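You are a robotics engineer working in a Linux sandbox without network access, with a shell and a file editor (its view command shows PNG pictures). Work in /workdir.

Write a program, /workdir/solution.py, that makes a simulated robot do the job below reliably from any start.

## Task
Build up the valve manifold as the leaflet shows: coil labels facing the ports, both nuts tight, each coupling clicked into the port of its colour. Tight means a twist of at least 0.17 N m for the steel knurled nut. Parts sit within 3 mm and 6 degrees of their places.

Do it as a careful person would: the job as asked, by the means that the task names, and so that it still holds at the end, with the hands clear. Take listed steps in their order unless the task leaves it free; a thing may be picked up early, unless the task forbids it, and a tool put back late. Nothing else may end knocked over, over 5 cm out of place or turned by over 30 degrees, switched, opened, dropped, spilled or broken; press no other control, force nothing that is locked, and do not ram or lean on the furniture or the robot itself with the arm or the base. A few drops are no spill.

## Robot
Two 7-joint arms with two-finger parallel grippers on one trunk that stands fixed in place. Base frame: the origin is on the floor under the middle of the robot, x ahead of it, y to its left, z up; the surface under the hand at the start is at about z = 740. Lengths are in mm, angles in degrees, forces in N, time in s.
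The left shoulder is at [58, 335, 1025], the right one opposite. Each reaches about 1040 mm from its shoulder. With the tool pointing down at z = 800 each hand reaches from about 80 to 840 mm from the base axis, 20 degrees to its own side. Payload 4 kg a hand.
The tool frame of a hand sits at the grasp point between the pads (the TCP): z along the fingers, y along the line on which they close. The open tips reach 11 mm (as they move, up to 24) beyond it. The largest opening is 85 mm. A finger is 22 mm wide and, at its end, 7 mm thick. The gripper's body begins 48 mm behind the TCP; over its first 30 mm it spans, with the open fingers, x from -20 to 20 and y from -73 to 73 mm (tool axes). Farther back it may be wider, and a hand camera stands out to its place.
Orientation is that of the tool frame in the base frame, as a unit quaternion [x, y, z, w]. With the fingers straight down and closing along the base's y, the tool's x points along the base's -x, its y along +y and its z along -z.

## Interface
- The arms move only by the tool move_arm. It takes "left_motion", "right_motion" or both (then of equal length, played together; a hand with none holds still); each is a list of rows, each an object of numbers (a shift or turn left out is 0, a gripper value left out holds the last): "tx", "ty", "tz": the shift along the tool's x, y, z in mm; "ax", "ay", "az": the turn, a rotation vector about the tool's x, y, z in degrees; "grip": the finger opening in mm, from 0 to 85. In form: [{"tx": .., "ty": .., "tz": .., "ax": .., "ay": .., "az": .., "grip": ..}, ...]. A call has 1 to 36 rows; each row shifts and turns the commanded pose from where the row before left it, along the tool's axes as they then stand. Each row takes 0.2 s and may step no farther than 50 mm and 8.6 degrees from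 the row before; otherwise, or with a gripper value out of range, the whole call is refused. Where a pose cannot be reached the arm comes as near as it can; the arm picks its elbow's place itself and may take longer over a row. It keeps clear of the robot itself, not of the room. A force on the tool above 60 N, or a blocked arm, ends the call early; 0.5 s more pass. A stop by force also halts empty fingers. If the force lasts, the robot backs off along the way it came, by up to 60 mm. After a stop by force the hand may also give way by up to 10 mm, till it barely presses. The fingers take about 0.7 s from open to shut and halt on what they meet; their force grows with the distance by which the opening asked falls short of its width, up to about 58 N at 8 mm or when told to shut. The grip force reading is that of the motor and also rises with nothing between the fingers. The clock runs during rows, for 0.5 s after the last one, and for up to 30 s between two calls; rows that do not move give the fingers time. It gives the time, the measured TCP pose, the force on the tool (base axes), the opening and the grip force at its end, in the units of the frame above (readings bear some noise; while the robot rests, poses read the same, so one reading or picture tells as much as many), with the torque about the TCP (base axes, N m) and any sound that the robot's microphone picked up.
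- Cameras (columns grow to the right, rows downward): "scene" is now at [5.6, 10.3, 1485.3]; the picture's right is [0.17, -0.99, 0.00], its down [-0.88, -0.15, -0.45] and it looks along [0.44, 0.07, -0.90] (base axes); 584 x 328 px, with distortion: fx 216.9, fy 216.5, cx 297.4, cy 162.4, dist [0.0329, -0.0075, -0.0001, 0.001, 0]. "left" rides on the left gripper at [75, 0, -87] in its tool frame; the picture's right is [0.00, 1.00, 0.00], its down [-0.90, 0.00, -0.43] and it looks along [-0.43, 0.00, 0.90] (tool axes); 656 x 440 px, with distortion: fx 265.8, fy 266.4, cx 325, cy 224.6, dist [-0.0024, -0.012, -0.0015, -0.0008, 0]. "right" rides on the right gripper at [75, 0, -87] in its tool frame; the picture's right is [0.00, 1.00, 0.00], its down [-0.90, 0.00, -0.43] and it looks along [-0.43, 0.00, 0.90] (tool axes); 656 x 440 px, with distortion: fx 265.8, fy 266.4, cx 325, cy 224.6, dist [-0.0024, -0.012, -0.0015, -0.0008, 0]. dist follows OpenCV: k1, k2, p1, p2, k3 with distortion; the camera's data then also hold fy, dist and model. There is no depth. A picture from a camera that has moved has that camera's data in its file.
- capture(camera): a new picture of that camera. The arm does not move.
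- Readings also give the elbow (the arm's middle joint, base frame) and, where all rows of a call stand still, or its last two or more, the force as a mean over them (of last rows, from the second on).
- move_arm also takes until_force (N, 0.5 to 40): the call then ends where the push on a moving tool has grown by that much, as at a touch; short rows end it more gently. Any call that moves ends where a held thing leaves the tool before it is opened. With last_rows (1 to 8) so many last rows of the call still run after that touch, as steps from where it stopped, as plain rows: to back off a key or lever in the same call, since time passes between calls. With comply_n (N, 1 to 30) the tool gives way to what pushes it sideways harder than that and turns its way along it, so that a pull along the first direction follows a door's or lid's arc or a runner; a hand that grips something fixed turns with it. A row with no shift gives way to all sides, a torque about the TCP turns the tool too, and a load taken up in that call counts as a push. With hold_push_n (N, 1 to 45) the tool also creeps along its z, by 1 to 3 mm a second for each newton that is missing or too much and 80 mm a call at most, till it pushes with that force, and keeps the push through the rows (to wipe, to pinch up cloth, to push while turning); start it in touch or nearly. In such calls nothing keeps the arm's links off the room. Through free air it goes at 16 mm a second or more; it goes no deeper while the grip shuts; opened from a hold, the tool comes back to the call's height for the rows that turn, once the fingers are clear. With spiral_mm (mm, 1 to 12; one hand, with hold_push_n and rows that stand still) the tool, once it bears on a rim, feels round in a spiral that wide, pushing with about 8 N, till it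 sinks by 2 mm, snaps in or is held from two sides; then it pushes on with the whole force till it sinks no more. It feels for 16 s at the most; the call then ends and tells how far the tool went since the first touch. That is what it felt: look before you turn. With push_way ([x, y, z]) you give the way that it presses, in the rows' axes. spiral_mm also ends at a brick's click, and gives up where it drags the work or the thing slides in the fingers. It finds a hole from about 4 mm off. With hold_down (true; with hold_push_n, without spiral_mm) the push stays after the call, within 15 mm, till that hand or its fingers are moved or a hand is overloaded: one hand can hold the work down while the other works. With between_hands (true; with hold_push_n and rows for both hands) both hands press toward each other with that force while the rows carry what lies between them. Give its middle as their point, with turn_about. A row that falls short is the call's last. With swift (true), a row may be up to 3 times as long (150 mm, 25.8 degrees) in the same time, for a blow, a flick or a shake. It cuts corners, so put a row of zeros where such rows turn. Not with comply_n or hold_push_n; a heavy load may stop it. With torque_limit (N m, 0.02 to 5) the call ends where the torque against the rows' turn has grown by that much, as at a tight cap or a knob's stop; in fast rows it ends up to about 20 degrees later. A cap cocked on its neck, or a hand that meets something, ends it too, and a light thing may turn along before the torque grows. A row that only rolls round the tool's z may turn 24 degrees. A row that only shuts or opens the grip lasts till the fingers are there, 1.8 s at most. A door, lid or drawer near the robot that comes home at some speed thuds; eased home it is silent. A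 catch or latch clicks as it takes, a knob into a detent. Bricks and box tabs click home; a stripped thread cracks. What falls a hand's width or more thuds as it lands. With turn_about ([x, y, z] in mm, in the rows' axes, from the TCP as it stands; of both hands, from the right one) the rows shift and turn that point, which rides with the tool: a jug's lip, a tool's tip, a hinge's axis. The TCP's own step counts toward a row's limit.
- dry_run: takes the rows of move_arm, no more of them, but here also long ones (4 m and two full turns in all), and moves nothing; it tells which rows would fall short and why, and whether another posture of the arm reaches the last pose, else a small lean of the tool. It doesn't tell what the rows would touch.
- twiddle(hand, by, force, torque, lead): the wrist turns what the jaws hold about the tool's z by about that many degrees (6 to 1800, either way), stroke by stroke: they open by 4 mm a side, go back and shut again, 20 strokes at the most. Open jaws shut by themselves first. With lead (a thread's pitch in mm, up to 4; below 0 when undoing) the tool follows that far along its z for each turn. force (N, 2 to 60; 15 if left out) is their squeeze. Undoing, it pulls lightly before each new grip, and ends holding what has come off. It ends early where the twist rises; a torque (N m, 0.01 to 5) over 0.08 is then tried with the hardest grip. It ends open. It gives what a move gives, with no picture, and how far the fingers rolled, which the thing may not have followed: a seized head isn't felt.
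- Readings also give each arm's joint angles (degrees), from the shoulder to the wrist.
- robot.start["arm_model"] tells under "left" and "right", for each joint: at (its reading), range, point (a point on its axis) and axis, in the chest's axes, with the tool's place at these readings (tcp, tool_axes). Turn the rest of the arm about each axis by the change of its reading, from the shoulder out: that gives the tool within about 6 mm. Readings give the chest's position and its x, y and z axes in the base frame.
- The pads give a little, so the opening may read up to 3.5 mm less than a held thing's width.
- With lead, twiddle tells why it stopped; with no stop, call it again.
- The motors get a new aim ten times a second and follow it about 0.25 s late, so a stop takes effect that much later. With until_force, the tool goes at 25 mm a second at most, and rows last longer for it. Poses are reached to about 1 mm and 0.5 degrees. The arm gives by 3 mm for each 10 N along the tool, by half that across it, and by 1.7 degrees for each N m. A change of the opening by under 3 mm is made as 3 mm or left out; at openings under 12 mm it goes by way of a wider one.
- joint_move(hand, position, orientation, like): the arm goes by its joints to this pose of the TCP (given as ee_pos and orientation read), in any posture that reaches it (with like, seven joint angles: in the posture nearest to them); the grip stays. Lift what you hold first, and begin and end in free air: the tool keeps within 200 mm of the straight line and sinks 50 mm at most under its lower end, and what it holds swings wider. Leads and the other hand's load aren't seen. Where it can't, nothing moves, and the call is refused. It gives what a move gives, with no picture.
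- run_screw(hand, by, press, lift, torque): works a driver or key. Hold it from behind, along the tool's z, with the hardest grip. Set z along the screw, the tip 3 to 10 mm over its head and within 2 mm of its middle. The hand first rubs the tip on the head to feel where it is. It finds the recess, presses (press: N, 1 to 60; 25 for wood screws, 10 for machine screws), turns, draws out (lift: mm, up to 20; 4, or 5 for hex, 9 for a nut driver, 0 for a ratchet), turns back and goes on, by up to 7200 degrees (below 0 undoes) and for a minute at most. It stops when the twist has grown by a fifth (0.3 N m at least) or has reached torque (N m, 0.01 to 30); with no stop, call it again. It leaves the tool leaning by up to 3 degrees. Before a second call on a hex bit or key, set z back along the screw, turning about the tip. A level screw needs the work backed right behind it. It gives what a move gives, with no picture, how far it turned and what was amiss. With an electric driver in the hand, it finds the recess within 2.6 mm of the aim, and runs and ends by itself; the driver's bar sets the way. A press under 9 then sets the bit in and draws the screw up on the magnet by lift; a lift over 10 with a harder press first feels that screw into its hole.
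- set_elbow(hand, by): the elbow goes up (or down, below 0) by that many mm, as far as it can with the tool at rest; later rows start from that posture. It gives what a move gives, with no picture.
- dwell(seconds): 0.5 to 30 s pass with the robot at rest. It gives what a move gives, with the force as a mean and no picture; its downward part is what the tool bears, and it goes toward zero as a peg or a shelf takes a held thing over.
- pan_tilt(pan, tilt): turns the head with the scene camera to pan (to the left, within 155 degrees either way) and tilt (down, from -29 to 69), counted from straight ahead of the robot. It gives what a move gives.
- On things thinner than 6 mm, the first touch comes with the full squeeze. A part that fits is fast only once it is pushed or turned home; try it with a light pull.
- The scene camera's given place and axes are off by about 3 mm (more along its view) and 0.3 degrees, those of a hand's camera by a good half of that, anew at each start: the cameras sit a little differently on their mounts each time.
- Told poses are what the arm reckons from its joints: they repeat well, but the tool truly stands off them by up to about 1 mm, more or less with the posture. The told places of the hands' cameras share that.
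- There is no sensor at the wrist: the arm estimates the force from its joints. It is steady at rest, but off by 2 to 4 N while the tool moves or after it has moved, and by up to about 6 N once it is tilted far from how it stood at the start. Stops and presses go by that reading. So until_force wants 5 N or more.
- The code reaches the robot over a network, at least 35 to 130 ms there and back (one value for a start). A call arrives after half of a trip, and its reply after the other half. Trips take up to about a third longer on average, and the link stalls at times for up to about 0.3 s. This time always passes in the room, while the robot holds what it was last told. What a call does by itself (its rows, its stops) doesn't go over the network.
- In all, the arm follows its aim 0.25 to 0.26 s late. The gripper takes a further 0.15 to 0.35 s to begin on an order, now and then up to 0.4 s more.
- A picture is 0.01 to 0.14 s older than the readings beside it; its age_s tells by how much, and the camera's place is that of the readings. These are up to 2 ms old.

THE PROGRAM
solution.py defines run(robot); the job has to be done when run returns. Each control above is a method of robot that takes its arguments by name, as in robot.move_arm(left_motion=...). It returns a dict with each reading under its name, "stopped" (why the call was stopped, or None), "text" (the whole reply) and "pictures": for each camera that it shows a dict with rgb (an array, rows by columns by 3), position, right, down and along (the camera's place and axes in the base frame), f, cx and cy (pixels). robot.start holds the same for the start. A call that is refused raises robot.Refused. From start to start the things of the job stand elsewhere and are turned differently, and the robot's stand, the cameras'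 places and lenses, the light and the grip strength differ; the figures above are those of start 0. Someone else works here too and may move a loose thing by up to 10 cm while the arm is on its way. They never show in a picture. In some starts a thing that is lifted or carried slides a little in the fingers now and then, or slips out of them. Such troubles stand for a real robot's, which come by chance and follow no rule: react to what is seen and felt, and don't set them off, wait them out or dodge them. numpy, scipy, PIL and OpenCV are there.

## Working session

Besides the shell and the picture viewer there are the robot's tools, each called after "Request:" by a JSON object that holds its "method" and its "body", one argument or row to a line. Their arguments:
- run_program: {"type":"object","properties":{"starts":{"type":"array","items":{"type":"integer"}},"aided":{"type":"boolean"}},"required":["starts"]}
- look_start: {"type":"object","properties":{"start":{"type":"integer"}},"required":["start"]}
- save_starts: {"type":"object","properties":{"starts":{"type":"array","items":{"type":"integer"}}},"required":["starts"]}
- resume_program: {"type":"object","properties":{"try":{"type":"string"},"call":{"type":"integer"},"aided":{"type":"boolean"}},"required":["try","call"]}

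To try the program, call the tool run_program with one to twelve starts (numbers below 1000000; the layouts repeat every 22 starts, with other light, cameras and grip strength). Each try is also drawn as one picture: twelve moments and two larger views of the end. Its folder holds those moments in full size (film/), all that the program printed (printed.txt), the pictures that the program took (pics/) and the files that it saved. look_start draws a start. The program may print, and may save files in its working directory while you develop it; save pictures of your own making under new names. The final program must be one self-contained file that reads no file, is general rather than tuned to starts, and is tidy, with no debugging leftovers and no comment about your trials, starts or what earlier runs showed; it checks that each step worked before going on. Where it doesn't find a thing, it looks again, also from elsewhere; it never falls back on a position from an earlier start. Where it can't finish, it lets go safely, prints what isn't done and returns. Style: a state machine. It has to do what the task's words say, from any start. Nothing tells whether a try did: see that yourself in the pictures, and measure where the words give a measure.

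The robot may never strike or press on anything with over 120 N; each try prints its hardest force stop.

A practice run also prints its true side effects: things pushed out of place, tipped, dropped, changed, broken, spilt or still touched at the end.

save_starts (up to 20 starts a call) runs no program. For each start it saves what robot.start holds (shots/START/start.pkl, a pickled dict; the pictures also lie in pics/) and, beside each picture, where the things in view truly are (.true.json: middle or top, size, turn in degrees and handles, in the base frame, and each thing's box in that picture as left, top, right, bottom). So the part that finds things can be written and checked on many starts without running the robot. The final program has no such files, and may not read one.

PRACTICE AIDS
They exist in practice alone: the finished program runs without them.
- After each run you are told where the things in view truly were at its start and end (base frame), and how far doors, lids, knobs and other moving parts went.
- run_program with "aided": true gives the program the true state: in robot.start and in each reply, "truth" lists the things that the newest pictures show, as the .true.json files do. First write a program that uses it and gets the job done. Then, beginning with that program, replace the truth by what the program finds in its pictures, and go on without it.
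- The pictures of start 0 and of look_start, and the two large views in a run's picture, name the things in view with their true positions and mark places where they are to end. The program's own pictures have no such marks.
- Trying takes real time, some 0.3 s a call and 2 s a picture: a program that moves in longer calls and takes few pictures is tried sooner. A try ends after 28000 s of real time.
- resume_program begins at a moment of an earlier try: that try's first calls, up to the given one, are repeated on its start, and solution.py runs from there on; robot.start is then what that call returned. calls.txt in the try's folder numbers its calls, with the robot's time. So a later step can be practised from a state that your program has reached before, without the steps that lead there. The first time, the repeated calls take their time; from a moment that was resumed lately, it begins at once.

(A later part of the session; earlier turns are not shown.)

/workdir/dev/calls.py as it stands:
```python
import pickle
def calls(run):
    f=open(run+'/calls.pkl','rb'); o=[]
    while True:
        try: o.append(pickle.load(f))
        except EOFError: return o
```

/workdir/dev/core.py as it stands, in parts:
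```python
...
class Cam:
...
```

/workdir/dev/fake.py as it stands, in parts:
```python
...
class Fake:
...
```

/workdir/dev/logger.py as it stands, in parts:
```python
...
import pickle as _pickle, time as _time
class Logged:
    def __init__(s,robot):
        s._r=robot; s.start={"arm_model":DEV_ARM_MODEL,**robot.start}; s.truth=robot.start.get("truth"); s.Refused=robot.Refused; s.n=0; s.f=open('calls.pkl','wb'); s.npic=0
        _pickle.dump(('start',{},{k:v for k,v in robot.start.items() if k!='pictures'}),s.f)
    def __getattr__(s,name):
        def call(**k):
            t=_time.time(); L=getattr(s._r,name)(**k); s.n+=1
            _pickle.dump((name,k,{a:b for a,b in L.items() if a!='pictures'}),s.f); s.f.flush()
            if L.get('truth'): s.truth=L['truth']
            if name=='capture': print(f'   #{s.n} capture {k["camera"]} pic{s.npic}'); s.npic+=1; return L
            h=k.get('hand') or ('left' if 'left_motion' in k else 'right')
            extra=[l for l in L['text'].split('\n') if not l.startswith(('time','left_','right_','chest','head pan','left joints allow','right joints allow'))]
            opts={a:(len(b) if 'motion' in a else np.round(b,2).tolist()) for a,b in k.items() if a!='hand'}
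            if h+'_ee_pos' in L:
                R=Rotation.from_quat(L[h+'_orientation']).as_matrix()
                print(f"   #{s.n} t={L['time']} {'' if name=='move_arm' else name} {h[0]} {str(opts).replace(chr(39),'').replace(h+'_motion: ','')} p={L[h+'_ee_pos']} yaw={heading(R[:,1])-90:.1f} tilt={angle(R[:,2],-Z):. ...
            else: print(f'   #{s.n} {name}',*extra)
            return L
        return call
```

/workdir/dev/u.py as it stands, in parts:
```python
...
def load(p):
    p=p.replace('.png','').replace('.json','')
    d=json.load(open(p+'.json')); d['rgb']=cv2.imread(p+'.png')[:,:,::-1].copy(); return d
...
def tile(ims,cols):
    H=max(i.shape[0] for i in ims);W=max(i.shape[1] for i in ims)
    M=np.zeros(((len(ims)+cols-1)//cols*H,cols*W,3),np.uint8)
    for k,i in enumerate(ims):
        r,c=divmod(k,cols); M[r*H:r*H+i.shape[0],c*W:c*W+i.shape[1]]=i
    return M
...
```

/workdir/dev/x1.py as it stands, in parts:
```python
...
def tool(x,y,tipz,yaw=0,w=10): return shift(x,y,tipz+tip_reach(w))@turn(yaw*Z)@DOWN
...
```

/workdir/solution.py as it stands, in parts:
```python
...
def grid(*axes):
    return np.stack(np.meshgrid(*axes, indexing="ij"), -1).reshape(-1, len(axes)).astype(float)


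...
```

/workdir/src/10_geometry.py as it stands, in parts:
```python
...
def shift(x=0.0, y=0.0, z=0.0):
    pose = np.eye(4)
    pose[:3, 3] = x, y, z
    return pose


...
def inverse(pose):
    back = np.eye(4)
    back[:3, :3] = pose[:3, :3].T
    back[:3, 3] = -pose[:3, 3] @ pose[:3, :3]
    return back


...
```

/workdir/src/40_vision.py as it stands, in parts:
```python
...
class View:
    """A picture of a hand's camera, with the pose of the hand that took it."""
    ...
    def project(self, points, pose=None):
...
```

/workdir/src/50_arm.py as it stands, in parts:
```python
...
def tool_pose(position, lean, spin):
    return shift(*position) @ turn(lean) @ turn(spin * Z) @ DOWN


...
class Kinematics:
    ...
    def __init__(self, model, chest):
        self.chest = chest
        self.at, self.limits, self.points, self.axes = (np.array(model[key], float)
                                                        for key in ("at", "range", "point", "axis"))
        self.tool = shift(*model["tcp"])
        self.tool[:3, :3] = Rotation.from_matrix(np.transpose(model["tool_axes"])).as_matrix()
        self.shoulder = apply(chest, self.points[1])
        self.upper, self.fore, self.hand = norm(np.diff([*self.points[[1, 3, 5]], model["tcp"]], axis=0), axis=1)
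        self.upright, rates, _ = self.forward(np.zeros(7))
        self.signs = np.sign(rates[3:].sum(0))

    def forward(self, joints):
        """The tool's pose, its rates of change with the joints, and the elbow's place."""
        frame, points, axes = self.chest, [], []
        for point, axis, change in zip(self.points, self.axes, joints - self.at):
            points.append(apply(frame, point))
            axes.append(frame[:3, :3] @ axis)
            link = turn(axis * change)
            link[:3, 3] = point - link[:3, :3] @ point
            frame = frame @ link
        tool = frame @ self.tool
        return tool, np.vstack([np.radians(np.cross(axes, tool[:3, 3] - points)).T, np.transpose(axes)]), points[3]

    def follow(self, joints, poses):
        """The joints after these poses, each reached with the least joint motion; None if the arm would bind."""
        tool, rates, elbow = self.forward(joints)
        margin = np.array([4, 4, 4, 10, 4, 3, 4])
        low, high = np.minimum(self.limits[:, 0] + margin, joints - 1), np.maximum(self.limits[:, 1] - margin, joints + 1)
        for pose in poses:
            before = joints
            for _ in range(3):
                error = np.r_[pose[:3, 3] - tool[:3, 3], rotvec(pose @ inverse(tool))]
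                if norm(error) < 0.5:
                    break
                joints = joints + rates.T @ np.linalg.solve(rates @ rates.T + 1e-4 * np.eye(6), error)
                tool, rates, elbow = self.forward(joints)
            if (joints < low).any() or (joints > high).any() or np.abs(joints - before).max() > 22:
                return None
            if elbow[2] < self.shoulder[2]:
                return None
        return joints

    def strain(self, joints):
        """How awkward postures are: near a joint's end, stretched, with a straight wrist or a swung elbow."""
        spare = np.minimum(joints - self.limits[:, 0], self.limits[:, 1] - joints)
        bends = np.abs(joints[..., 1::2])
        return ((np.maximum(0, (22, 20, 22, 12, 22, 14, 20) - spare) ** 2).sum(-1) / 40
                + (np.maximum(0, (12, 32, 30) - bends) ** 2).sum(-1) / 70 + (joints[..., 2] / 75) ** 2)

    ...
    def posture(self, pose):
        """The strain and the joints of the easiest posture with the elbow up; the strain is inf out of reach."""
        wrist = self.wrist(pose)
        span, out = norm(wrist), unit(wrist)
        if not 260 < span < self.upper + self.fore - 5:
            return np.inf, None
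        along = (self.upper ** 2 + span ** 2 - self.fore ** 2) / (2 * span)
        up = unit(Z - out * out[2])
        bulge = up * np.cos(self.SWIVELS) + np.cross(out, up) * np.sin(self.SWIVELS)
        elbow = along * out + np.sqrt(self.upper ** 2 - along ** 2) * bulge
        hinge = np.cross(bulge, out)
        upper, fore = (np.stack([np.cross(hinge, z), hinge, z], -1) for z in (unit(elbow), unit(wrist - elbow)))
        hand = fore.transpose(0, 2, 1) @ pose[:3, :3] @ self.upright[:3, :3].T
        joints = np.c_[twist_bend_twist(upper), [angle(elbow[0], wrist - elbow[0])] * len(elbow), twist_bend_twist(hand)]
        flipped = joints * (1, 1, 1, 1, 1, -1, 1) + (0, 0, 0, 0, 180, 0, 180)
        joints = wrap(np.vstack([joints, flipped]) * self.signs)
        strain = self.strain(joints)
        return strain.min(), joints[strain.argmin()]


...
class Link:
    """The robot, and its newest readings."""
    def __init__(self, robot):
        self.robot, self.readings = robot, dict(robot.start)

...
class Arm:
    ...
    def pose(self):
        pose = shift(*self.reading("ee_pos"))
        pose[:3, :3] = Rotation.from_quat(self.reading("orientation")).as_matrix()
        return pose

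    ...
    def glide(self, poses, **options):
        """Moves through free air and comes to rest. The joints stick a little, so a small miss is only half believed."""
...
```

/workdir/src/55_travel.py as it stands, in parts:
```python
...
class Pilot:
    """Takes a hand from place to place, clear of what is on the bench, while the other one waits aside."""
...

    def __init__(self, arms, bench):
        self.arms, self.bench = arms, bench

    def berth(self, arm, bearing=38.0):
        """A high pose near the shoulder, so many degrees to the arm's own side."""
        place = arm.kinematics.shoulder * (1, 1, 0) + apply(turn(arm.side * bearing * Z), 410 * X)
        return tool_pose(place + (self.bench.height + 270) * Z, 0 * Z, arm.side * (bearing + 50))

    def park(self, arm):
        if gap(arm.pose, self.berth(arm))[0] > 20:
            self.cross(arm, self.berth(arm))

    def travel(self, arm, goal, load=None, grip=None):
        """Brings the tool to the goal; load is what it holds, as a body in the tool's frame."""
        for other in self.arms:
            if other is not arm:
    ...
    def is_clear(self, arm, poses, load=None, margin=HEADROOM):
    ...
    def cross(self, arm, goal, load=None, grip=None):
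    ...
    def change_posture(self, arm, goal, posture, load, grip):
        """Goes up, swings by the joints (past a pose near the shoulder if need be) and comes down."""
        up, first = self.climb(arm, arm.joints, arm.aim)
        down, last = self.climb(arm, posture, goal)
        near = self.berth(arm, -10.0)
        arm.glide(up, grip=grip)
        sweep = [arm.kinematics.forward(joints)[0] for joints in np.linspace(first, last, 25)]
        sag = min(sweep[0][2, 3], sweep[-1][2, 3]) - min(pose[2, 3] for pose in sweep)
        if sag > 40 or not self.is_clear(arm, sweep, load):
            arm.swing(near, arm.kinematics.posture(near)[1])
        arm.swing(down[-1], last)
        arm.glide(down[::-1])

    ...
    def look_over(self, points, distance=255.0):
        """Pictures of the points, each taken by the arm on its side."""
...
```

```bash
cd /workdir
python3 - <<'EOF'
s=open('src/50_arm.py').read()
s=s.replace('''        self.signs = np.sign(rates[3:].sum(0))
''','''        self.signs = np.sign(rates[3:].sum(0))
        self.lane = [-np.inf, np.inf]         # the range of y that elbow, wrist and tool keep to
''')
s=s.replace('''and the elbow's place."""''','''and the places of elbow, wrist and tool."""''')
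s=s.replace('''        return tool, np.vstack([np.radians(np.cross(axes, tool[:3, 3] - points)).T, np.transpose(axes)]), points[3]
''','''        rates = np.vstack([np.radians(np.cross(axes, tool[:3, 3] - points)).T, np.transpose(axes)])
        return tool, rates, np.array([points[3], points[5], tool[:3, 3]])

    def stray(self, points):
        """How far the points lie outside the arm's lane."""
        return np.maximum(self.lane[0] - points[..., 1], points[..., 1] - self.lane[1])
''')
s=s.replace('''        tool, rates, elbow = self.forward(joints)
        margin''','''        tool, rates, places = self.forward(joints)
        leeway = np.maximum(0, self.stray(places) + 3)
        margin''')
s=s.replace('''                tool, rates, elbow = self.forward(joints)''','''                tool, rates, places = self.forward(joints)''')
s=s.replace('''            if elbow[2] < self.shoulder[2]:''','''            if places[0, 2] < self.shoulder[2] or (self.stray(places) > leeway).any():''')
s=s.replace('''        if not 260 < span < self.upper + self.fore - 5:
''','''        astray = self.stray(np.array([pose[:3, 3], self.shoulder + wrist])).max() > -12
        if astray or not 260 < span < self.upper + self.fore - 5:
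''')
s=s.replace('''        strain = self.strain(joints)
        return strain.min()''','''        strain = self.strain(joints) + np.tile(np.maximum(0, self.stray(self.shoulder + elbow) + 30), 2) ** 2 / 60
        return strain.min()''')
open('src/50_arm.py','w').write(s)
s=open('src/55_travel.py').read()
a=s.index('    def __init__(self, arms'); b=s.index('    def park')
s=s[:a]+'''    def __init__(self, arms, bench):
        self.arms, self.bench = arms, bench
        self.mark_lanes()

    def mark_lanes(self):
        """Keeps each arm off the other's berth, and the left one off the wall."""
        for arm in self.arms:
            arm.kinematics.lane = [-340, self.bench.wall - 90] if arm.side > 0 else [-850, 140]

    def berth(self, arm):
        """Where the hand waits."""
        place = (420, 350) if arm.side > 0 else (380, -590)
        return tool_pose((*place, self.bench.height + 270), 0 * Z, 150 * arm.side)

'''+s[b:]
s=s.replace('''        near = self.berth(arm, -10.0)
        arm.glide(up, grip=grip)
        sweep = [arm.kinematics.forward(joints)[0] for joints in np.linspace(first, last, 25)]
        sag = min(sweep[0][2, 3], sweep[-1][2, 3]) - min(pose[2, 3] for pose in sweep)
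        if sag > 40 or not self.is_clear(arm, sweep, load):
''','''        near = tool_pose((440, 220 * arm.side, self.bench.height + 270), 0 * Z, 160 * arm.side)
        arm.glide(up, grip=grip)
        sweep, _, places = map(np.array, zip(*map(arm.kinematics.forward, np.linspace(first, last, 25))))
        sag, stray = sweep[[0, -1], 2, 3].min() - sweep[:, 2, 3].min(), arm.kinematics.stray(places).max(1)
        if sag > 40 or stray.max() > max(0, stray[0] + 3) or not self.is_clear(arm, sweep, load):
''')
open('src/55_travel.py','w').write(s)
s=open('dev/logger.py').read()
s=s.replace('class Logged:','''import builtins as _b
_LOG=[None]
def print(*a,**k):
    if _LOG[0] is None: _LOG[0]=open('log.txt','w')
    _b.print(*a,**k,file=_LOG[0],flush=True)
class Logged:''')
open('dev/logger.py','w').write(s)
EOF
cat > dev/x3.py <<'EOF'
class Bench0:
    height=740.; wall=490.
    def obstacles(s): return []
def run(robot):
    r=Logged(robot); link=Link(r); arms=[Arm(link,'left'),Arm(link,'right')]
    p=Pilot(arms,Bench0())
    try: p.look_over(grid((380,510,640,790),(-570,-400,-230,-60,110,280),(740,)))
    except Hitch as h: _b.print(h)
EOF
cat > dev/t_k.py <<'EOF'
from core import *
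for f in ('fake','logger','x3'): exec(open(f'dev/{f}.py').read())
os.chdir('/tmp')
for n in range(22):
    F=Fake(n); run(F); _b.print(n,F.rows,F.calls,F.swings,end=' | ')
EOF
python3 dev/t_k.py; grep -c BIND /tmp/log.txt; cat src/*.py dev/logger.py dev/x3.py > solution.py; rm -rf runs/013_*; df -h . | tail -1
```

```text
0 232 28 1 | 1 241 28 1 | 2 236 26 0 | 3 238 28 1 | 4 236 26 0 | 5 241 28 1 | 6 238 26 0 | 7 235 26 0 | 8 231 28 1 | 9 236 26 0 | 10 237 26 0 | 11 236 26 0 | 12 233 26 0 | 13 244 26 0 | 14 235 26 0 | 15 235 26 0 | 16 236 26 0 | 17 237 26 0 | 18 237 26 0 | 19 235 26 0 | 20 236 26 0 | 21 237 28 1 | 0
/dev/vda        252G  1.6G   80G   2% /
```

Request:
{"method": "run_program", "body": {
  "starts": [0,2,3,5,7,9,10,11,12,18,20,21],
  "aided": true
}}

```text
start 0: the program ran to its end; ended at 65 s after 52 calls; force stops 0; side effects: none; picture: runs/014_start0/film.png
truly, at the start (base frame, mm): valve plunger middle [488.0, -152.0, 758.0], turned 24.0 degrees; brass core tube middle [417.0, 117.0, 765.0], turned 82.0 degrees; black solenoid coil middle [652.0, -322.0, 758.0], turned -7.0 degrees; valve plunger middle [625.0, 49.0, 758.0], turned 47.0 degrees; brass core tube middle [427.0, 0.0, 765.0], turned 38.0 degrees; black solenoid coil middle [458.0, -354.0, 758.0], turned 10.0 degrees; valve plunger middle [519.0, -90.0, 758.0], turned -125.0 degrees; brass core tube middle [472.0, 33.0, 765.0], turned 2.0 degrees; black solenoid coil middle [421.0, -99.0, 758.0], turned 101.0 degrees; red clamp bar middle [736.0, -33.0, 746.0], turned -91.0 degrees; blue outlet coupling middle [675.0, 199.0, 748.0], turned 142.0 degrees; red outlet coupling middle [624.0, 133.0, 748.0], turned -93.0 degrees; green outlet coupling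 middle [464.0, 305.0, 748.0], turned -61.0 degrees; steel knurled nut middle [479.0, -28.0, 748.0], turned 47.0 degrees; steel knurled nut middle [631.0, -475.0, 748.0], turned 13.0 degrees; valve parts holder middle [555.0, 145.0, 749.0], turned -90.0 degrees
truly, at the end (base frame, mm): valve plunger middle [488.0, -152.0, 758.0], turned 24.0 degrees; brass core tube middle [417.0, 117.0, 765.0], turned 82.0 degrees; black solenoid coil middle [652.0, -322.0, 758.0], turned -7.0 degrees; valve plunger middle [625.0, 49.0, 758.0], turned 47.0 degrees; brass core tube middle [427.0, 0.0, 765.0], turned 38.0 degrees; black solenoid coil middle [458.0, -354.0, 758.0], turned 10.0 degrees; valve plunger middle [519.0, -90.0, 758.0], turned -125.0 degrees; brass core tube middle [472.0, 33.0, 765.0], turned 2.0 degrees; black solenoid coil middle [421.0, -99.0, 758.0], turned 101.0 degrees; red clamp bar middle [736.0, -33.0, 746.0], turned -91.0 degrees; blue outlet coupling middle [675.0, 199.0, 748.0], turned 142.0 degrees; red outlet coupling middle [624.0, 133.0, 748.0], turned -93.0 degrees; green outlet coupling middle [464.0, 305.0, 748.0], turned -61.0 degrees; steel knurled nut middle [479.0, -28.0, 748.0], turned 47.0 degrees; steel knurled nut middle [631.0, -475.0, 748.0], turned 13.0 degrees; valve parts holder middle [555.0, 145.0, 749.0], turned -90.0 degrees

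start 2: the program ran to its end; ended at 65 s after 50 calls; force stops 0; side effects: none; picture: runs/014_start2/film.png
truly, at the start (base frame, mm): brass core tube middle [757.0, -125.0, 765.0], turned 73.0 degrees; black solenoid coil middle [602.0, -415.0, 758.0], turned -43.0 degrees; valve plunger middle [550.0, 169.0, 758.0], turned 108.0 degrees; brass core tube middle [630.0, 78.0, 765.0], turned -169.0 degrees; black solenoid coil middle [743.0, -458.0, 758.0], turned -71.0 degrees; valve plunger middle [464.0, -72.0, 758.0], turned 137.0 degrees; brass core tube middle [820.0, 108.0, 765.0], turned -74.0 degrees; black solenoid coil middle [754.0, -324.0, 758.0], turned 57.0 degrees; red clamp bar middle [438.0, -212.0, 746.0], turned 128.0 degrees; blue outlet coupling middle [604.0, -36.0, 748.0], turned -98.0 degrees; red outlet coupling middle [668.0, -218.0, 748.0], turned -40.0 degrees; green outlet coupling middle [698.0, -45.0, 748.0], turned 54.0 degrees; steel knurled nut middle [340.0, -419.0, 748.0], turned 57.0 degrees; steel knurled nut middle [757.0, -173.0, 748.0], turned -52.0 degrees; valve parts holder middle [555.0, 45.0, 749.0], turned -90.0 degrees
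truly, at the end (base frame, mm): brass core tube middle [757.0, -125.0, 765.0], turned 73.0 degrees; black solenoid coil middle [602.0, -415.0, 758.0], turned -43.0 degrees; valve plunger middle [550.0, 169.0, 758.0], turned 108.0 degrees; brass core tube middle [630.0, 78.0, 765.0], turned -169.0 degrees; black solenoid coil middle [743.0, -458.0, 758.0], turned -71.0 degrees; valve plunger middle [464.0, -72.0, 758.0], turned 137.0 degrees; brass core tube middle [820.0, 108.0, 765.0], turned -74.0 degrees; black solenoid coil middle [754.0, -324.0, 758.0], turned 57.0 degrees; red clamp bar middle [438.0, -212.0, 746.0], turned 128.0 degrees; blue outlet coupling middle [604.0, -36.0, 748.0], turned -98.0 degrees; green outlet coupling middle [698.0, -45.0, 748.0], turned 54.0 degrees; steel knurled nut middle [340.0, -419.0, 748.0], turned 57.0 degrees; steel knurled nut middle [757.0, -173.0, 748.0], turned -52.0 degrees; valve parts holder middle [555.0, 45.0, 749.0], turned -90.0 degrees

start 3: the program ran to its end; ended at 70 s after 52 calls; force stops 0; side effects: none; picture: runs/014_start3/film.png
truly, at the start (base frame, mm): valve plunger middle [390.0, 43.0, 758.0], turned 82.0 degrees; brass core tube middle [774.0, -102.0, 765.0], turned 8.0 degrees; black solenoid coil middle [453.0, -142.0, 758.0], turned -19.0 degrees; valve plunger middle [605.0, 247.0, 763.0], turned 125.0 degrees; brass core tube middle [485.0, 27.0, 765.0], turned 54.0 degrees; black solenoid coil middle [707.0, -404.0, 758.0], turned -169.0 degrees; valve plunger middle [541.0, 66.0, 758.0], turned 47.0 degrees; brass core tube middle [528.0, -50.0, 765.0], turned 111.0 degrees; black solenoid coil middle [495.0, -431.0, 758.0], turned -158.0 degrees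; red clamp bar middle [695.0, -30.0, 746.0], turned 101.0 degrees; blue outlet coupling middle [459.0, 166.0, 748.0], turned 27.0 degrees; red outlet coupling middle [616.0, 107.0, 748.0], turned 86.0 degrees; green outlet coupling middle [484.0, 284.0, 748.0], turned 119.0 degrees; steel knurled nut middle [555.0, -410.0, 748.0], turned 170.0 degrees; steel knurled nut middle [686.0, -237.0, 748.0], turned 40.0 degrees; valve parts holder middle [612.0, 195.0, 749.0], turned -108.0 degrees
truly, at the end (base frame, mm): valve plunger middle [390.0, 43.0, 758.0], turned 82.0 degrees; brass core tube middle [774.0, -102.0, 765.0], turned 8.0 degrees; black solenoid coil middle [453.0, -142.0, 758.0], turned -19.0 degrees; valve plunger middle [605.0, 247.0, 763.0], turned 125.0 degrees; brass core tube middle [485.0, 27.0, 765.0], turned 54.0 degrees; black solenoid coil middle [707.0, -404.0, 758.0], turned -169.0 degrees; valve plunger middle [541.0, 66.0, 758.0], turned 47.0 degrees; brass core tube middle [528.0, -50.0, 765.0], turned 111.0 degrees; black solenoid coil middle [495.0, -431.0, 758.0], turned -158.0 degrees; red clamp bar middle [695.0, -30.0, 746.0], turned 101.0 degrees; blue outlet coupling middle [459.0, 166.0, 748.0], turned 27.0 degrees; red outlet coupling middle [616.0, 107.0, 748.0], turned 86.0 degrees; green outlet coupling middle [484.0, 284.0, 748.0], turned 119.0 degrees; steel knurled nut middle [555.0, -410.0, 748.0], turned 170.0 degrees; valve parts holder middle [612.0, 195.0, 749.0], turned -108.0 degrees

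start 5: the program ran to its end; ended at 67 s after 52 calls; force stops 0; side effects: none; picture: runs/014_start5/film.png
truly, at the start (base frame, mm): valve plunger middle [726.0, 112.0, 758.0], turned -44.0 degrees; brass core tube middle [539.0, -117.0, 765.0], turned -99.0 degrees; black solenoid coil middle [666.0, -313.0, 758.0], turned -56.0 degrees; valve plunger middle [496.0, -55.0, 758.0], turned 10.0 degrees; brass core tube middle [547.0, -52.0, 765.0], turned 98.0 degrees; black solenoid coil middle [623.0, -441.0, 758.0], turned 81.0 degrees; valve plunger middle [678.0, 322.0, 758.0], turned 124.0 degrees; brass core tube middle [463.0, 113.0, 765.0], turned 119.0 degrees; black solenoid coil middle [462.0, -187.0, 758.0], turned -84.0 degrees; red clamp bar middle [775.0, -166.0, 746.0], turned 90.0 degrees; blue outlet coupling middle [456.0, 39.0, 748.0], turned -165.0 degrees; red outlet coupling middle [810.0, 251.0, 748.0], turned -82.0 degrees; green outlet coupling middle [543.0, 23.0, 748.0], turned 30.0 degrees; steel knurled nut middle [796.0, -329.0, 748.0], turned 174.0 degrees; steel knurled nut middle [575.0, -277.0, 748.0], turned -17.0 degrees; valve parts holder middle [605.0, 145.0, 749.0], turned -90.0 degrees
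truly, at the end (base frame, mm): valve plunger middle [726.0, 112.0, 758.0], turned -44.0 degrees; brass core tube middle [539.0, -117.0, 765.0], turned -99.0 degrees; black solenoid coil middle [666.0, -313.0, 758.0], turned -56.0 degrees; valve plunger middle [496.0, -55.0, 758.0], turned 10.0 degrees; brass core tube middle [547.0, -52.0, 765.0], turned 98.0 degrees; black solenoid coil middle [623.0, -441.0, 758.0], turned 81.0 degrees; valve plunger middle [678.0, 322.0, 758.0], turned 124.0 degrees; brass core tube middle [463.0, 113.0, 765.0], turned 119.0 degrees; black solenoid coil middle [462.0, -187.0, 758.0], turned -84.0 degrees; red clamp bar middle [775.0, -166.0, 746.0], turned 90.0 degrees; blue outlet coupling middle [456.0, 39.0, 748.0], turned -165.0 degrees; red outlet coupling middle [810.0, 251.0, 748.0], turned -82.0 degrees; green outlet coupling middle [543.0, 23.0, 748.0], turned 30.0 degrees; steel knurled nut middle [796.0, -329.0, 748.0], turned 174.0 degrees; steel knurled nut middle [575.0, -277.0, 748.0], turned -17.0 degrees; valve parts holder middle [605.0, 145.0, 749.0], turned -90.0 degrees

start 7: the program ran to its end; ended at 63 s after 50 calls; force stops 0; side effects: none; picture: runs/014_start7/film.png
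truly, at the start (base frame, mm): valve plunger middle [512.0, 35.0, 758.0], turned -49.0 degrees; brass core tube middle [761.0, 38.0, 765.0], turned -21.0 degrees; black solenoid coil middle [568.0, -419.0, 758.0], turned -88.0 degrees; valve plunger middle [823.0, 96.0, 758.0], turned 111.0 degrees; brass core tube middle [412.0, -121.0, 765.0], turned 149.0 degrees; black solenoid coil middle [512.0, -224.0, 758.0], turned -98.0 degrees; valve plunger middle [482.0, -143.0, 758.0], turned 86.0 degrees; brass core tube middle [578.0, 193.0, 765.0], turned 70.0 degrees; black solenoid coil middle [688.0, -543.0, 758.0], turned 72.0 degrees; red clamp bar middle [736.0, -228.0, 746.0], turned 88.0 degrees; blue outlet coupling middle [693.0, 31.0, 748.0], turned -112.0 degrees; red outlet coupling middle [685.0, -36.0, 748.0], turned 50.0 degrees; green outlet coupling middle [514.0, -64.0, 748.0], turned -139.0 degrees; steel knurled nut middle [598.0, -369.0, 748.0], turned -160.0 degrees; steel knurled nut middle [690.0, -462.0, 748.0], turned -58.0 degrees; valve parts holder middle [605.0, 45.0, 749.0], turned -90.0 degrees
truly, at the end (base frame, mm): valve plunger middle [512.0, 35.0, 758.0], turned -49.0 degrees; brass core tube middle [761.0, 38.0, 765.0], turned -21.0 degrees; black solenoid coil middle [568.0, -419.0, 758.0], turned -88.0 degrees; valve plunger middle [823.0, 96.0, 758.0], turned 111.0 degrees; brass core tube middle [412.0, -121.0, 765.0], turned 149.0 degrees; black solenoid coil middle [512.0, -224.0, 758.0], turned -98.0 degrees; valve plunger middle [482.0, -143.0, 758.0], turned 86.0 degrees; brass core tube middle [578.0, 193.0, 765.0], turned 70.0 degrees; black solenoid coil middle [688.0, -543.0, 758.0], turned 72.0 degrees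; red clamp bar middle [736.0, -228.0, 746.0], turned 88.0 degrees; blue outlet coupling middle [693.0, 31.0, 748.0], turned -112.0 degrees; red outlet coupling middle [685.0, -36.0, 748.0], turned 50.0 degrees; green outlet coupling middle [514.0, -64.0, 748.0], turned -139.0 degrees; steel knurled nut middle [598.0, -369.0, 748.0], turned -160.0 degrees; steel knurled nut middle [690.0, -462.0, 748.0], turned -58.0 degrees; valve parts holder middle [605.0, 45.0, 749.0], turned -90.0 degrees

start 9: the program ran to its end; ended at 64 s after 50 calls; force stops 0; side effects: none; picture: runs/014_start9/film.png
truly, at the start (base frame, mm): valve plunger middle [469.0, -30.0, 758.0], turned 131.0 degrees; brass core tube middle [455.0, -75.0, 765.0], turned 155.0 degrees; black solenoid coil middle [400.0, -423.0, 758.0], turned 5.0 degrees; valve plunger middle [723.0, -74.0, 758.0], turned 31.0 degrees; brass core tube middle [534.0, -189.0, 765.0], turned 103.0 degrees; black solenoid coil middle [490.0, -251.0, 758.0], turned 158.0 degrees; valve plunger middle [383.0, 59.0, 758.0], turned 178.0 degrees; brass core tube middle [580.0, 161.0, 765.0], turned -20.0 degrees; black solenoid coil middle [700.0, -299.0, 758.0], turned -133.0 degrees; red clamp bar middle [844.0, 47.0, 746.0], turned -39.0 degrees; blue outlet coupling middle [672.0, -123.0, 748.0], turned 89.0 degrees; red outlet coupling middle [394.0, -2.0, 748.0], turned -115.0 degrees; green outlet coupling middle [706.0, 8.0, 748.0], turned 106.0 degrees; steel knurled nut middle [780.0, -179.0, 748.0], turned -46.0 degrees; steel knurled nut middle [497.0, -449.0, 748.0], turned -42.0 degrees; valve parts holder middle [555.0, 45.0, 749.0], turned -90.0 degrees
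truly, at the end (base frame, mm): valve plunger middle [469.0, -30.0, 758.0], turned 131.0 degrees; brass core tube middle [455.0, -75.0, 765.0], turned 155.0 degrees; black solenoid coil middle [400.0, -423.0, 758.0], turned 5.0 degrees; valve plunger middle [723.0, -74.0, 758.0], turned 31.0 degrees; brass core tube middle [534.0, -189.0, 765.0], turned 103.0 degrees; black solenoid coil middle [490.0, -251.0, 758.0], turned 158.0 degrees; valve plunger middle [383.0, 59.0, 758.0], turned 178.0 degrees; brass core tube middle [580.0, 161.0, 765.0], turned -20.0 degrees; black solenoid coil middle [700.0, -299.0, 758.0], turned -133.0 degrees; red clamp bar middle [844.0, 47.0, 746.0], turned -39.0 degrees; blue outlet coupling middle [672.0, -123.0, 748.0], turned 89.0 degrees; red outlet coupling middle [394.0, -2.0, 748.0], turned -115.0 degrees; green outlet coupling middle [706.0, 8.0, 748.0], turned 106.0 degrees; steel knurled nut middle [780.0, -179.0, 748.0], turned -46.0 degrees; steel knurled nut middle [497.0, -449.0, 748.0], turned -42.0 degrees; valve parts holder middle [555.0, 45.0, 749.0], turned -90.0 degrees

start 10: the program ran to its end; ended at 63 s after 50 calls; force stops 0; side effects: none; picture: runs/014_start10/film.png
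truly, at the start (base frame, mm): valve plunger middle [757.0, 50.0, 758.0], turned -167.0 degrees; brass core tube middle [469.0, -23.0, 765.0], turned 28.0 degrees; black solenoid coil middle [411.0, -185.0, 758.0], turned 99.0 degrees; valve plunger middle [763.0, -50.0, 758.0], turned -72.0 degrees; brass core tube middle [463.0, -249.0, 765.0], turned -167.0 degrees; black solenoid coil middle [397.0, -251.0, 758.0], turned 53.0 degrees; valve plunger middle [741.0, -150.0, 758.0], turned -160.0 degrees; brass core tube middle [480.0, -152.0, 765.0], turned -28.0 degrees; black solenoid coil middle [508.0, -365.0, 758.0], turned -15.0 degrees; red clamp bar middle [721.0, -299.0, 746.0], turned -84.0 degrees; blue outlet coupling middle [721.0, -51.0, 748.0], turned 96.0 degrees; red outlet coupling middle [672.0, -252.0, 748.0], turned -88.0 degrees; green outlet coupling middle [531.0, -185.0, 748.0], turned -116.0 degrees; steel knurled nut middle [594.0, -384.0, 748.0], turned 69.0 degrees; steel knurled nut middle [424.0, -431.0, 748.0], turned -100.0 degrees; valve parts holder middle [555.0, 45.0, 749.0], turned -90.0 degrees
truly, at the end (base frame, mm): valve plunger middle [757.0, 50.0, 758.0], turned -167.0 degrees; brass core tube middle [469.0, -23.0, 765.0], turned 28.0 degrees; black solenoid coil middle [411.0, -185.0, 758.0], turned 99.0 degrees; valve plunger middle [763.0, -50.0, 758.0], turned -72.0 degrees; brass core tube middle [463.0, -249.0, 765.0], turned -167.0 degrees; black solenoid coil middle [397.0, -251.0, 758.0], turned 53.0 degrees; valve plunger middle [741.0, -150.0, 758.0], turned -160.0 degrees; brass core tube middle [480.0, -152.0, 765.0], turned -28.0 degrees; black solenoid coil middle [508.0, -365.0, 758.0], turned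 -15.0 degrees; red clamp bar middle [721.0, -299.0, 746.0], turned -84.0 degrees; blue outlet coupling middle [721.0, -51.0, 748.0], turned 96.0 degrees; red outlet coupling middle [672.0, -252.0, 748.0], turned -88.0 degrees; green outlet coupling middle [531.0, -185.0, 748.0], turned -116.0 degrees; steel knurled nut middle [594.0, -384.0, 748.0], turned 69.0 degrees; steel knurled nut middle [424.0, -431.0, 748.0], turned -100.0 degrees; valve parts holder middle [555.0, 45.0, 749.0], turned -90.0 degrees

start 11: the program ran to its end; ended at 66 s after 50 calls; force stops 0; side effects: none; picture: runs/014_start11/film.png
truly, at the start (base frame, mm): valve plunger middle [471.0, -107.0, 758.0], turned -92.0 degrees; brass core tube middle [698.0, 214.0, 765.0], turned -119.0 degrees; black solenoid coil middle [435.0, -183.0, 758.0], turned 84.0 degrees; valve plunger middle [529.0, -109.0, 745.0], turned 80.0 degrees; brass core tube middle [695.0, 102.0, 765.0], turned -172.0 degrees; black solenoid coil middle [755.0, -468.0, 758.0], turned 16.0 degrees; valve plunger middle [709.0, -68.0, 758.0], turned -103.0 degrees; brass core tube middle [752.0, -89.0, 765.0], turned 4.0 degrees; black solenoid coil middle [440.0, -265.0, 758.0], turned 89.0 degrees; red clamp bar middle [683.0, -206.0, 746.0], turned -93.0 degrees; blue outlet coupling middle [486.0, -45.0, 748.0], turned -164.0 degrees; red outlet coupling middle [466.0, 115.0, 748.0], turned 96.0 degrees; green outlet coupling middle [652.0, 166.0, 748.0], turned 75.0 degrees; steel knurled nut middle [768.0, -35.0, 748.0], turned 25.0 degrees; steel knurled nut middle [614.0, -394.0, 748.0], turned -47.0 degrees; valve parts holder middle [555.0, 95.0, 749.0], turned -90.0 degrees
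truly, at the end (base frame, mm): valve plunger middle [471.0, -107.0, 758.0], turned -92.0 degrees; brass core tube middle [698.0, 214.0, 765.0], turned -119.0 degrees; black solenoid coil middle [435.0, -183.0, 758.0], turned 84.0 degrees; valve plunger middle [529.0, -109.0, 745.0], turned 80.0 degrees; brass core tube middle [695.0, 102.0, 765.0], turned -172.0 degrees; black solenoid coil middle [755.0, -468.0, 758.0], turned 16.0 degrees; valve plunger middle [709.0, -68.0, 758.0], turned -103.0 degrees; brass core tube middle [752.0, -89.0, 765.0], turned 4.0 degrees; black solenoid coil middle [440.0, -265.0, 758.0], turned 89.0 degrees; red clamp bar middle [683.0, -206.0, 746.0], turned -93.0 degrees; blue outlet coupling middle [486.0, -45.0, 748.0], turned -164.0 degrees; red outlet coupling middle [466.0, 115.0, 748.0], turned 96.0 degrees; green outlet coupling middle [652.0, 166.0, 748.0], turned 75.0 degrees; steel knurled nut middle [768.0, -35.0, 748.0], turned 25.0 degrees; steel knurled nut middle [614.0, -394.0, 748.0], turned -47.0 degrees; valve parts holder middle [555.0, 95.0, 749.0], turned -90.0 degrees

start 12: the program ran to its end; ended at 63 s after 50 calls; force stops 0; side effects: none; picture: runs/014_start12/film.png
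truly, at the start (base frame, mm): valve plunger middle [688.0, 46.0, 758.0], turned -21.0 degrees; brass core tube middle [768.0, -142.0, 765.0], turned 89.0 degrees; black solenoid coil middle [592.0, -499.0, 758.0], turned 20.0 degrees; valve plunger middle [559.0, -131.0, 758.0], turned 116.0 degrees; brass core tube middle [507.0, -30.0, 765.0], turned 56.0 degrees; black solenoid coil middle [397.0, -481.0, 758.0], turned -58.0 degrees; valve plunger middle [685.0, 11.0, 758.0], turned -84.0 degrees; brass core tube middle [822.0, 125.0, 765.0], turned 160.0 degrees; black solenoid coil middle [526.0, -249.0, 758.0], turned -32.0 degrees; red clamp bar middle [431.0, -132.0, 746.0], turned 147.0 degrees; blue outlet coupling middle [781.0, -28.0, 748.0], turned -103.0 degrees; red outlet coupling middle [752.0, 122.0, 748.0], turned 136.0 degrees; green outlet coupling middle [831.0, 42.0, 748.0], turned 77.0 degrees; steel knurled nut middle [695.0, -379.0, 748.0], turned -11.0 degrees; steel knurled nut middle [741.0, -189.0, 748.0], turned 106.0 degrees; valve parts holder middle [605.0, 45.0, 749.0], turned -90.0 degrees
truly, at the end (base frame, mm): valve plunger middle [688.0, 46.0, 758.0], turned -21.0 degrees; brass core tube middle [768.0, -142.0, 765.0], turned 89.0 degrees; black solenoid coil middle [592.0, -499.0, 758.0], turned 20.0 degrees; valve plunger middle [559.0, -131.0, 758.0], turned 116.0 degrees; brass core tube middle [507.0, -30.0, 765.0], turned 56.0 degrees; black solenoid coil middle [397.0, -481.0, 758.0], turned -58.0 degrees; valve plunger middle [685.0, 11.0, 758.0], turned -84.0 degrees; brass core tube middle [822.0, 125.0, 765.0], turned 160.0 degrees; black solenoid coil middle [526.0, -249.0, 758.0], turned -32.0 degrees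; red clamp bar middle [431.0, -132.0, 746.0], turned 147.0 degrees; blue outlet coupling middle [781.0, -28.0, 748.0], turned -103.0 degrees; red outlet coupling middle [752.0, 122.0, 748.0], turned 136.0 degrees; green outlet coupling middle [831.0, 42.0, 748.0], turned 77.0 degrees; steel knurled nut middle [695.0, -379.0, 748.0], turned -11.0 degrees; steel knurled nut middle [741.0, -189.0, 748.0], turned 106.0 degrees; valve parts holder middle [605.0, 45.0, 749.0], turned -90.0 degrees

start 18: the program ran to its end; ended at 65 s after 50 calls; force stops 0; side effects: none; picture: runs/014_start18/film.png
truly, at the start (base frame, mm): valve plunger middle [411.0, -86.0, 758.0], turned 17.0 degrees; brass core tube middle [389.0, 33.0, 765.0], turned 129.0 degrees; black solenoid coil middle [500.0, -49.0, 758.0], turned 157.0 degrees; valve plunger middle [707.0, -176.0, 758.0], turned -59.0 degrees; brass core tube middle [547.0, -110.0, 765.0], turned -5.0 degrees; black solenoid coil middle [546.0, -371.0, 758.0], turned 86.0 degrees; valve plunger middle [702.0, 68.0, 745.0], turned 101.0 degrees; brass core tube middle [635.0, -343.0, 765.0], turned -133.0 degrees; black solenoid coil middle [791.0, -430.0, 758.0], turned 25.0 degrees; red clamp bar middle [749.0, -108.0, 746.0], turned 89.0 degrees; blue outlet coupling middle [610.0, 242.0, 748.0], turned -126.0 degrees; red outlet coupling middle [573.0, -166.0, 748.0], turned 33.0 degrees; green outlet coupling middle [732.0, 98.0, 748.0], turned 104.0 degrees; steel knurled nut middle [735.0, -365.0, 748.0], turned -78.0 degrees; steel knurled nut middle [807.0, -345.0, 748.0], turned 43.0 degrees; valve parts holder middle [624.0, 107.0, 749.0], turned -71.0 degrees
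truly, at the end (base frame, mm): valve plunger middle [411.0, -86.0, 758.0], turned 17.0 degrees; brass core tube middle [389.0, 33.0, 765.0], turned 129.0 degrees; black solenoid coil middle [500.0, -49.0, 758.0], turned 157.0 degrees; valve plunger middle [707.0, -176.0, 758.0], turned -59.0 degrees; brass core tube middle [547.0, -110.0, 765.0], turned -5.0 degrees; black solenoid coil middle [546.0, -371.0, 758.0], turned 86.0 degrees; brass core tube middle [635.0, -343.0, 765.0], turned -133.0 degrees; black solenoid coil middle [791.0, -430.0, 758.0], turned 25.0 degrees; red clamp bar middle [749.0, -108.0, 746.0], turned 89.0 degrees; blue outlet coupling middle [610.0, 242.0, 748.0], turned -126.0 degrees; green outlet coupling middle [732.0, 98.0, 748.0], turned 104.0 degrees; steel knurled nut middle [735.0, -365.0, 748.0], turned -78.0 degrees; steel knurled nut middle [807.0, -345.0, 748.0], turned 43.0 degrees; valve parts holder middle [624.0, 107.0, 749.0], turned -71.0 degrees

start 20: the program ran to its end; ended at 68 s after 50 calls; force stops 0; side effects: none; picture: runs/014_start20/film.png
truly, at the start (base frame, mm): valve plunger middle [714.0, 67.0, 758.0], turned 116.0 degrees; brass core tube middle [487.0, -46.0, 765.0], turned 0.0 degrees; black solenoid coil middle [826.0, -252.0, 758.0], turned 27.0 degrees; valve plunger middle [462.0, 2.0, 758.0], turned 128.0 degrees; brass core tube middle [796.0, -116.0, 765.0], turned -80.0 degrees; black solenoid coil middle [424.0, -360.0, 758.0], turned -147.0 degrees; valve plunger middle [656.0, 215.0, 758.0], turned -80.0 degrees; brass core tube middle [587.0, -213.0, 765.0], turned 97.0 degrees; black solenoid coil middle [591.0, -356.0, 758.0], turned -51.0 degrees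; red clamp bar middle [732.0, -231.0, 746.0], turned 82.0 degrees; blue outlet coupling middle [790.0, 89.0, 748.0], turned -144.0 degrees; red outlet coupling middle [812.0, -184.0, 748.0], turned -37.0 degrees; green outlet coupling middle [450.0, 83.0, 748.0], turned 31.0 degrees; steel knurled nut middle [524.0, -224.0, 748.0], turned -177.0 degrees; steel knurled nut middle [595.0, -567.0, 748.0], turned 64.0 degrees; valve parts holder middle [605.0, 95.0, 749.0], turned -90.0 degrees
truly, at the end (base frame, mm): brass core tube middle [487.0, -46.0, 765.0], turned 0.0 degrees; black solenoid coil middle [826.0, -252.0, 758.0], turned 27.0 degrees; valve plunger middle [462.0, 2.0, 758.0], turned 128.0 degrees; brass core tube middle [796.0, -116.0, 765.0], turned -80.0 degrees; black solenoid coil middle [424.0, -360.0, 758.0], turned -147.0 degrees; valve plunger middle [656.0, 215.0, 758.0], turned -80.0 degrees; brass core tube middle [587.0, -213.0, 765.0], turned 97.0 degrees; black solenoid coil middle [591.0, -356.0, 758.0], turned -51.0 degrees; red clamp bar middle [732.0, -231.0, 746.0], turned 82.0 degrees; blue outlet coupling middle [790.0, 89.0, 748.0], turned -144.0 degrees; green outlet coupling middle [450.0, 83.0, 748.0], turned 31.0 degrees; steel knurled nut middle [524.0, -224.0, 748.0], turned -177.0 degrees; steel knurled nut middle [595.0, -567.0, 748.0], turned 64.0 degrees; valve parts holder middle [605.0, 95.0, 749.0], turned -90.0 degrees

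start 21: the program ran to its end; ended at 72 s after 52 calls; force stops 0; side effects: none; picture: runs/014_start21/film.png
truly, at the start (base frame, mm): valve plunger middle [623.0, -278.0, 758.0], turned -87.0 degrees; brass core tube middle [731.0, 120.0, 765.0], turned 153.0 degrees; black solenoid coil middle [531.0, -50.0, 758.0], turned 161.0 degrees; valve plunger middle [551.0, 11.0, 758.0], turned 120.0 degrees; brass core tube middle [454.0, 58.0, 765.0], turned 143.0 degrees; black solenoid coil middle [549.0, -262.0, 758.0], turned 100.0 degrees; valve plunger middle [661.0, 166.0, 758.0], turned 55.0 degrees; brass core tube middle [536.0, -133.0, 765.0], turned -5.0 degrees; black solenoid coil middle [744.0, -546.0, 758.0], turned -171.0 degrees; red clamp bar middle [825.0, -240.0, 746.0], turned -99.0 degrees; blue outlet coupling middle [735.0, -53.0, 748.0], turned 113.0 degrees; red outlet coupling middle [602.0, -112.0, 748.0], turned -119.0 degrees; green outlet coupling middle [791.0, -11.0, 748.0], turned -41.0 degrees; steel knurled nut middle [614.0, -512.0, 748.0], turned 6.0 degrees; steel knurled nut middle [763.0, -226.0, 748.0], turned 120.0 degrees; valve parts holder middle [655.0, 45.0, 749.0], turned -90.0 degrees
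truly, at the end (base frame, mm): valve plunger middle [623.0, -278.0, 758.0], turned -87.0 degrees; brass core tube middle [731.0, 120.0, 765.0], turned 153.0 degrees; black solenoid coil middle [531.0, -50.0, 758.0], turned 161.0 degrees; valve plunger middle [551.0, 11.0, 758.0], turned 120.0 degrees; brass core tube middle [454.0, 58.0, 765.0], turned 143.0 degrees; black solenoid coil middle [549.0, -262.0, 758.0], turned 100.0 degrees; valve plunger middle [661.0, 166.0, 758.0], turned 55.0 degrees; brass core tube middle [536.0, -133.0, 765.0], turned -5.0 degrees; black solenoid coil middle [744.0, -546.0, 758.0], turned -171.0 degrees; red clamp bar middle [825.0, -240.0, 746.0], turned -99.0 degrees; blue outlet coupling middle [735.0, -53.0, 748.0], turned 113.0 degrees; red outlet coupling middle [602.0, -112.0, 748.0], turned -119.0 degrees; green outlet coupling middle [791.0, -11.0, 748.0], turned -41.0 degrees; steel knurled nut middle [614.0, -512.0, 748.0], turned 6.0 degrees; valve parts holder middle [655.0, 45.0, 749.0], turned -90.0 degrees
```

```bash
cd /workdir
grep -h -E "joint_move|leant|stopped" runs/014_*/log.txt | cut -c1-330 | head -5
cat >> dev/core.py <<'EOF'
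from calls import calls
import pickle,time
def load_run(run,upto=10**9):
    """views (with .truth, .n), cams, truth things merged over the captures"""
    c=calls(run); pics=sorted([p for p in glob.glob(f'{run}/pics/*.png') if '/000_' not in p],key=lambda p:int(p.split('/')[-1].split('_')[0]))
    R=dict(c[0][2]); cams={}; views=[]; T={}
    def pose(h):
        P=shift(*R[h+'_ee_pos']); P[:3,:3]=Rotation.from_quat(R[h+'_orientation']).as_matrix(); return P
    for h in ('left','right'):
        cams[h]=Cam(); cams[h].name=h
        if os.path.exists(f'{run}/pics/000_{h}.json'):
            p=json.load(open(f'{run}/pics/000_{h}.json')); C=shift(*p['position']); C[:3,:3]=Rotation.from_matrix(np.array([p['right'],p['down'],p['along']]).T).as_matrix(); cams[h].mount=inverse(pose(h))@C
    for n,(name,k,r) in enumerate(c[:upto+1]):
        R.update(r)
        if name=='capture':
            h=k['camera']; v=View(u.load(pics[len(views)]),cams[h],pose(h),R[h+'_opening']); v.truth=r.get('truth') or []; v.n=n; views.append(v)
            for t in v.truth: T[t['name'],round(t['centre'][0]/1),round(t['centre'][1]/1)]=t
    out=[]
    for t in T.values():
        if not any(o['name']==t['name'] and norm(np.subtract(o['centre'],t['centre']))<6 for o in out): out.append(t)
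    return views,cams,out
EOF
cat > dev/t_k.py <<'EOF'
from core import *
ims=[]
for n in (0,2,3,5,7,9,10,11,12,18,20,21):
    V,c,T=load_run(f'runs/014_start{n}'); print(n,len(V),len(T),[(t['centre'],t['yaw'],t['size']) for t in T if 'leaf' in t['name']],set(t['name'] for t in T)-{'valve plunger','brass core tube','black solenoid coil','red clamp bar','steel knurled nut','blue outlet coupling','red outlet coupling','green outlet coupling','valve parts holder','manifold leaflet'})
    if n in (2,3,11,12,18,20):
        p=[t for t in T if 'plunger' in t['name']]; p=np.array(max(p,key=lambda t:abs(t['centre'][2]-758)*100+t['centre'][0])['centre'])
        ims.append(min(V,key=lambda v:norm(v.project(p)-(328,170))).rgb[:,:,::-1])
cv2.imwrite('view/a.png',u.tile(ims,3))
EOF
python3 dev/t_k.py
```

```text
   #3 t=9.1 joint_move l {position: [517.85,283.34,978.88],like: [5.7,23.87,0.07,88.83,-0.03,67.3,151.33],orientation: [-0.2,0.98,0.0,0.0]} p=[517.9,283.3,978.8] yaw=23.0 tilt=0.1 F=[1.3,-2.5,-1.0] T=[0.09,0.12,0.06] o=85.2 g=0.1 j=[5,24,-1,89,0,67,151] rt=1.5
   #36 t=54.7 joint_move r {position: [388.33,-231.82,978.88],like: [16.52,9.24,0.08,109.61,-0.02,61.17,151.26],orientation: [0.11,0.99,-0.0,0.0]} p=[388.1,-232.0,978.7] yaw=-12.4 tilt=0.3 F=[-1.5,-1.0,-1.5] T=[0.24,-0.18,0.05] o=85.3 g=0.1 j=[15,9,-2,110,1,61,150] rt=2.3
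   #5 t=13.5 joint_move l {position: [387.99,282.99,978.88],like: [8.07,7.76,0.19,111.44,-0.04,60.8,151.62],orientation: [-0.18,0.98,0.0,0.0]} p=[388.4,282.9,978.7] yaw=20.4 tilt=0.2 F=[1.5,0.2,-1.1] T=[0.07,0.18,-0.29] o=85.1 g=0.0 j=[9,8,1,111,0,61,152] rt=2.0
   #15 t=22.9 joint_move l {position: [517.85,283.33,978.88],like: [5.7,23.87,0.08,88.84,-0.03,67.29,151.38],orientation: [-0.2,0.98,0.0,0.0]} p=[517.8,283.4,979.5] yaw=23.0 tilt=0.2 F=[-0.7,-2.2,0.2] T=[0.36,-0.01,-0.08] o=85.0 g=0.0 j=[5,24,-1,89,0,67,151] rt=1.1
0 24 17 [([888.0, -138.0, 873.0], -92.0, [420.0, 193.0, 265.0])] set()
2 24 17 [([946.0, -183.0, 873.0], -88.0, [420.0, 193.0, 265.0])] set()
3 24 17 [([907.0, -124.0, 873.0], -89.0, [420.0, 193.0, 265.0])] set()
5 24 17 [([957.0, -106.0, 873.0], -90.0, [420.0, 193.0, 265.0])] set()
7 24 17 [([942.0, -184.0, 873.0], -100.0, [420.0, 193.0, 265.0])] set()
9 24 17 [([934.0, -281.0, 873.0], -86.0, [420.0, 193.0, 265.0])] set()
10 24 17 [([901.0, -262.0, 873.0], -85.0, [420.0, 193.0, 265.0])] set()
11 24 17 [([935.0, -136.0, 873.0], -93.0, [420.0, 193.0, 265.0])] set()
12 24 17 [([983.0, -231.0, 873.0], -85.0, [420.0, 193.0, 265.0])] set()
18 24 17 [([986.0, -230.0, 873.0], -87.0, [420.0, 193.0, 265.0])] set()
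20 24 17 [([979.0, -250.0, 873.0], -86.0, [420.0, 193.0, 265.0])] set()
21 24 17 [([1023.0, -88.0, 873.0], -88.0, [420.0, 193.0, 265.0])] set()
```

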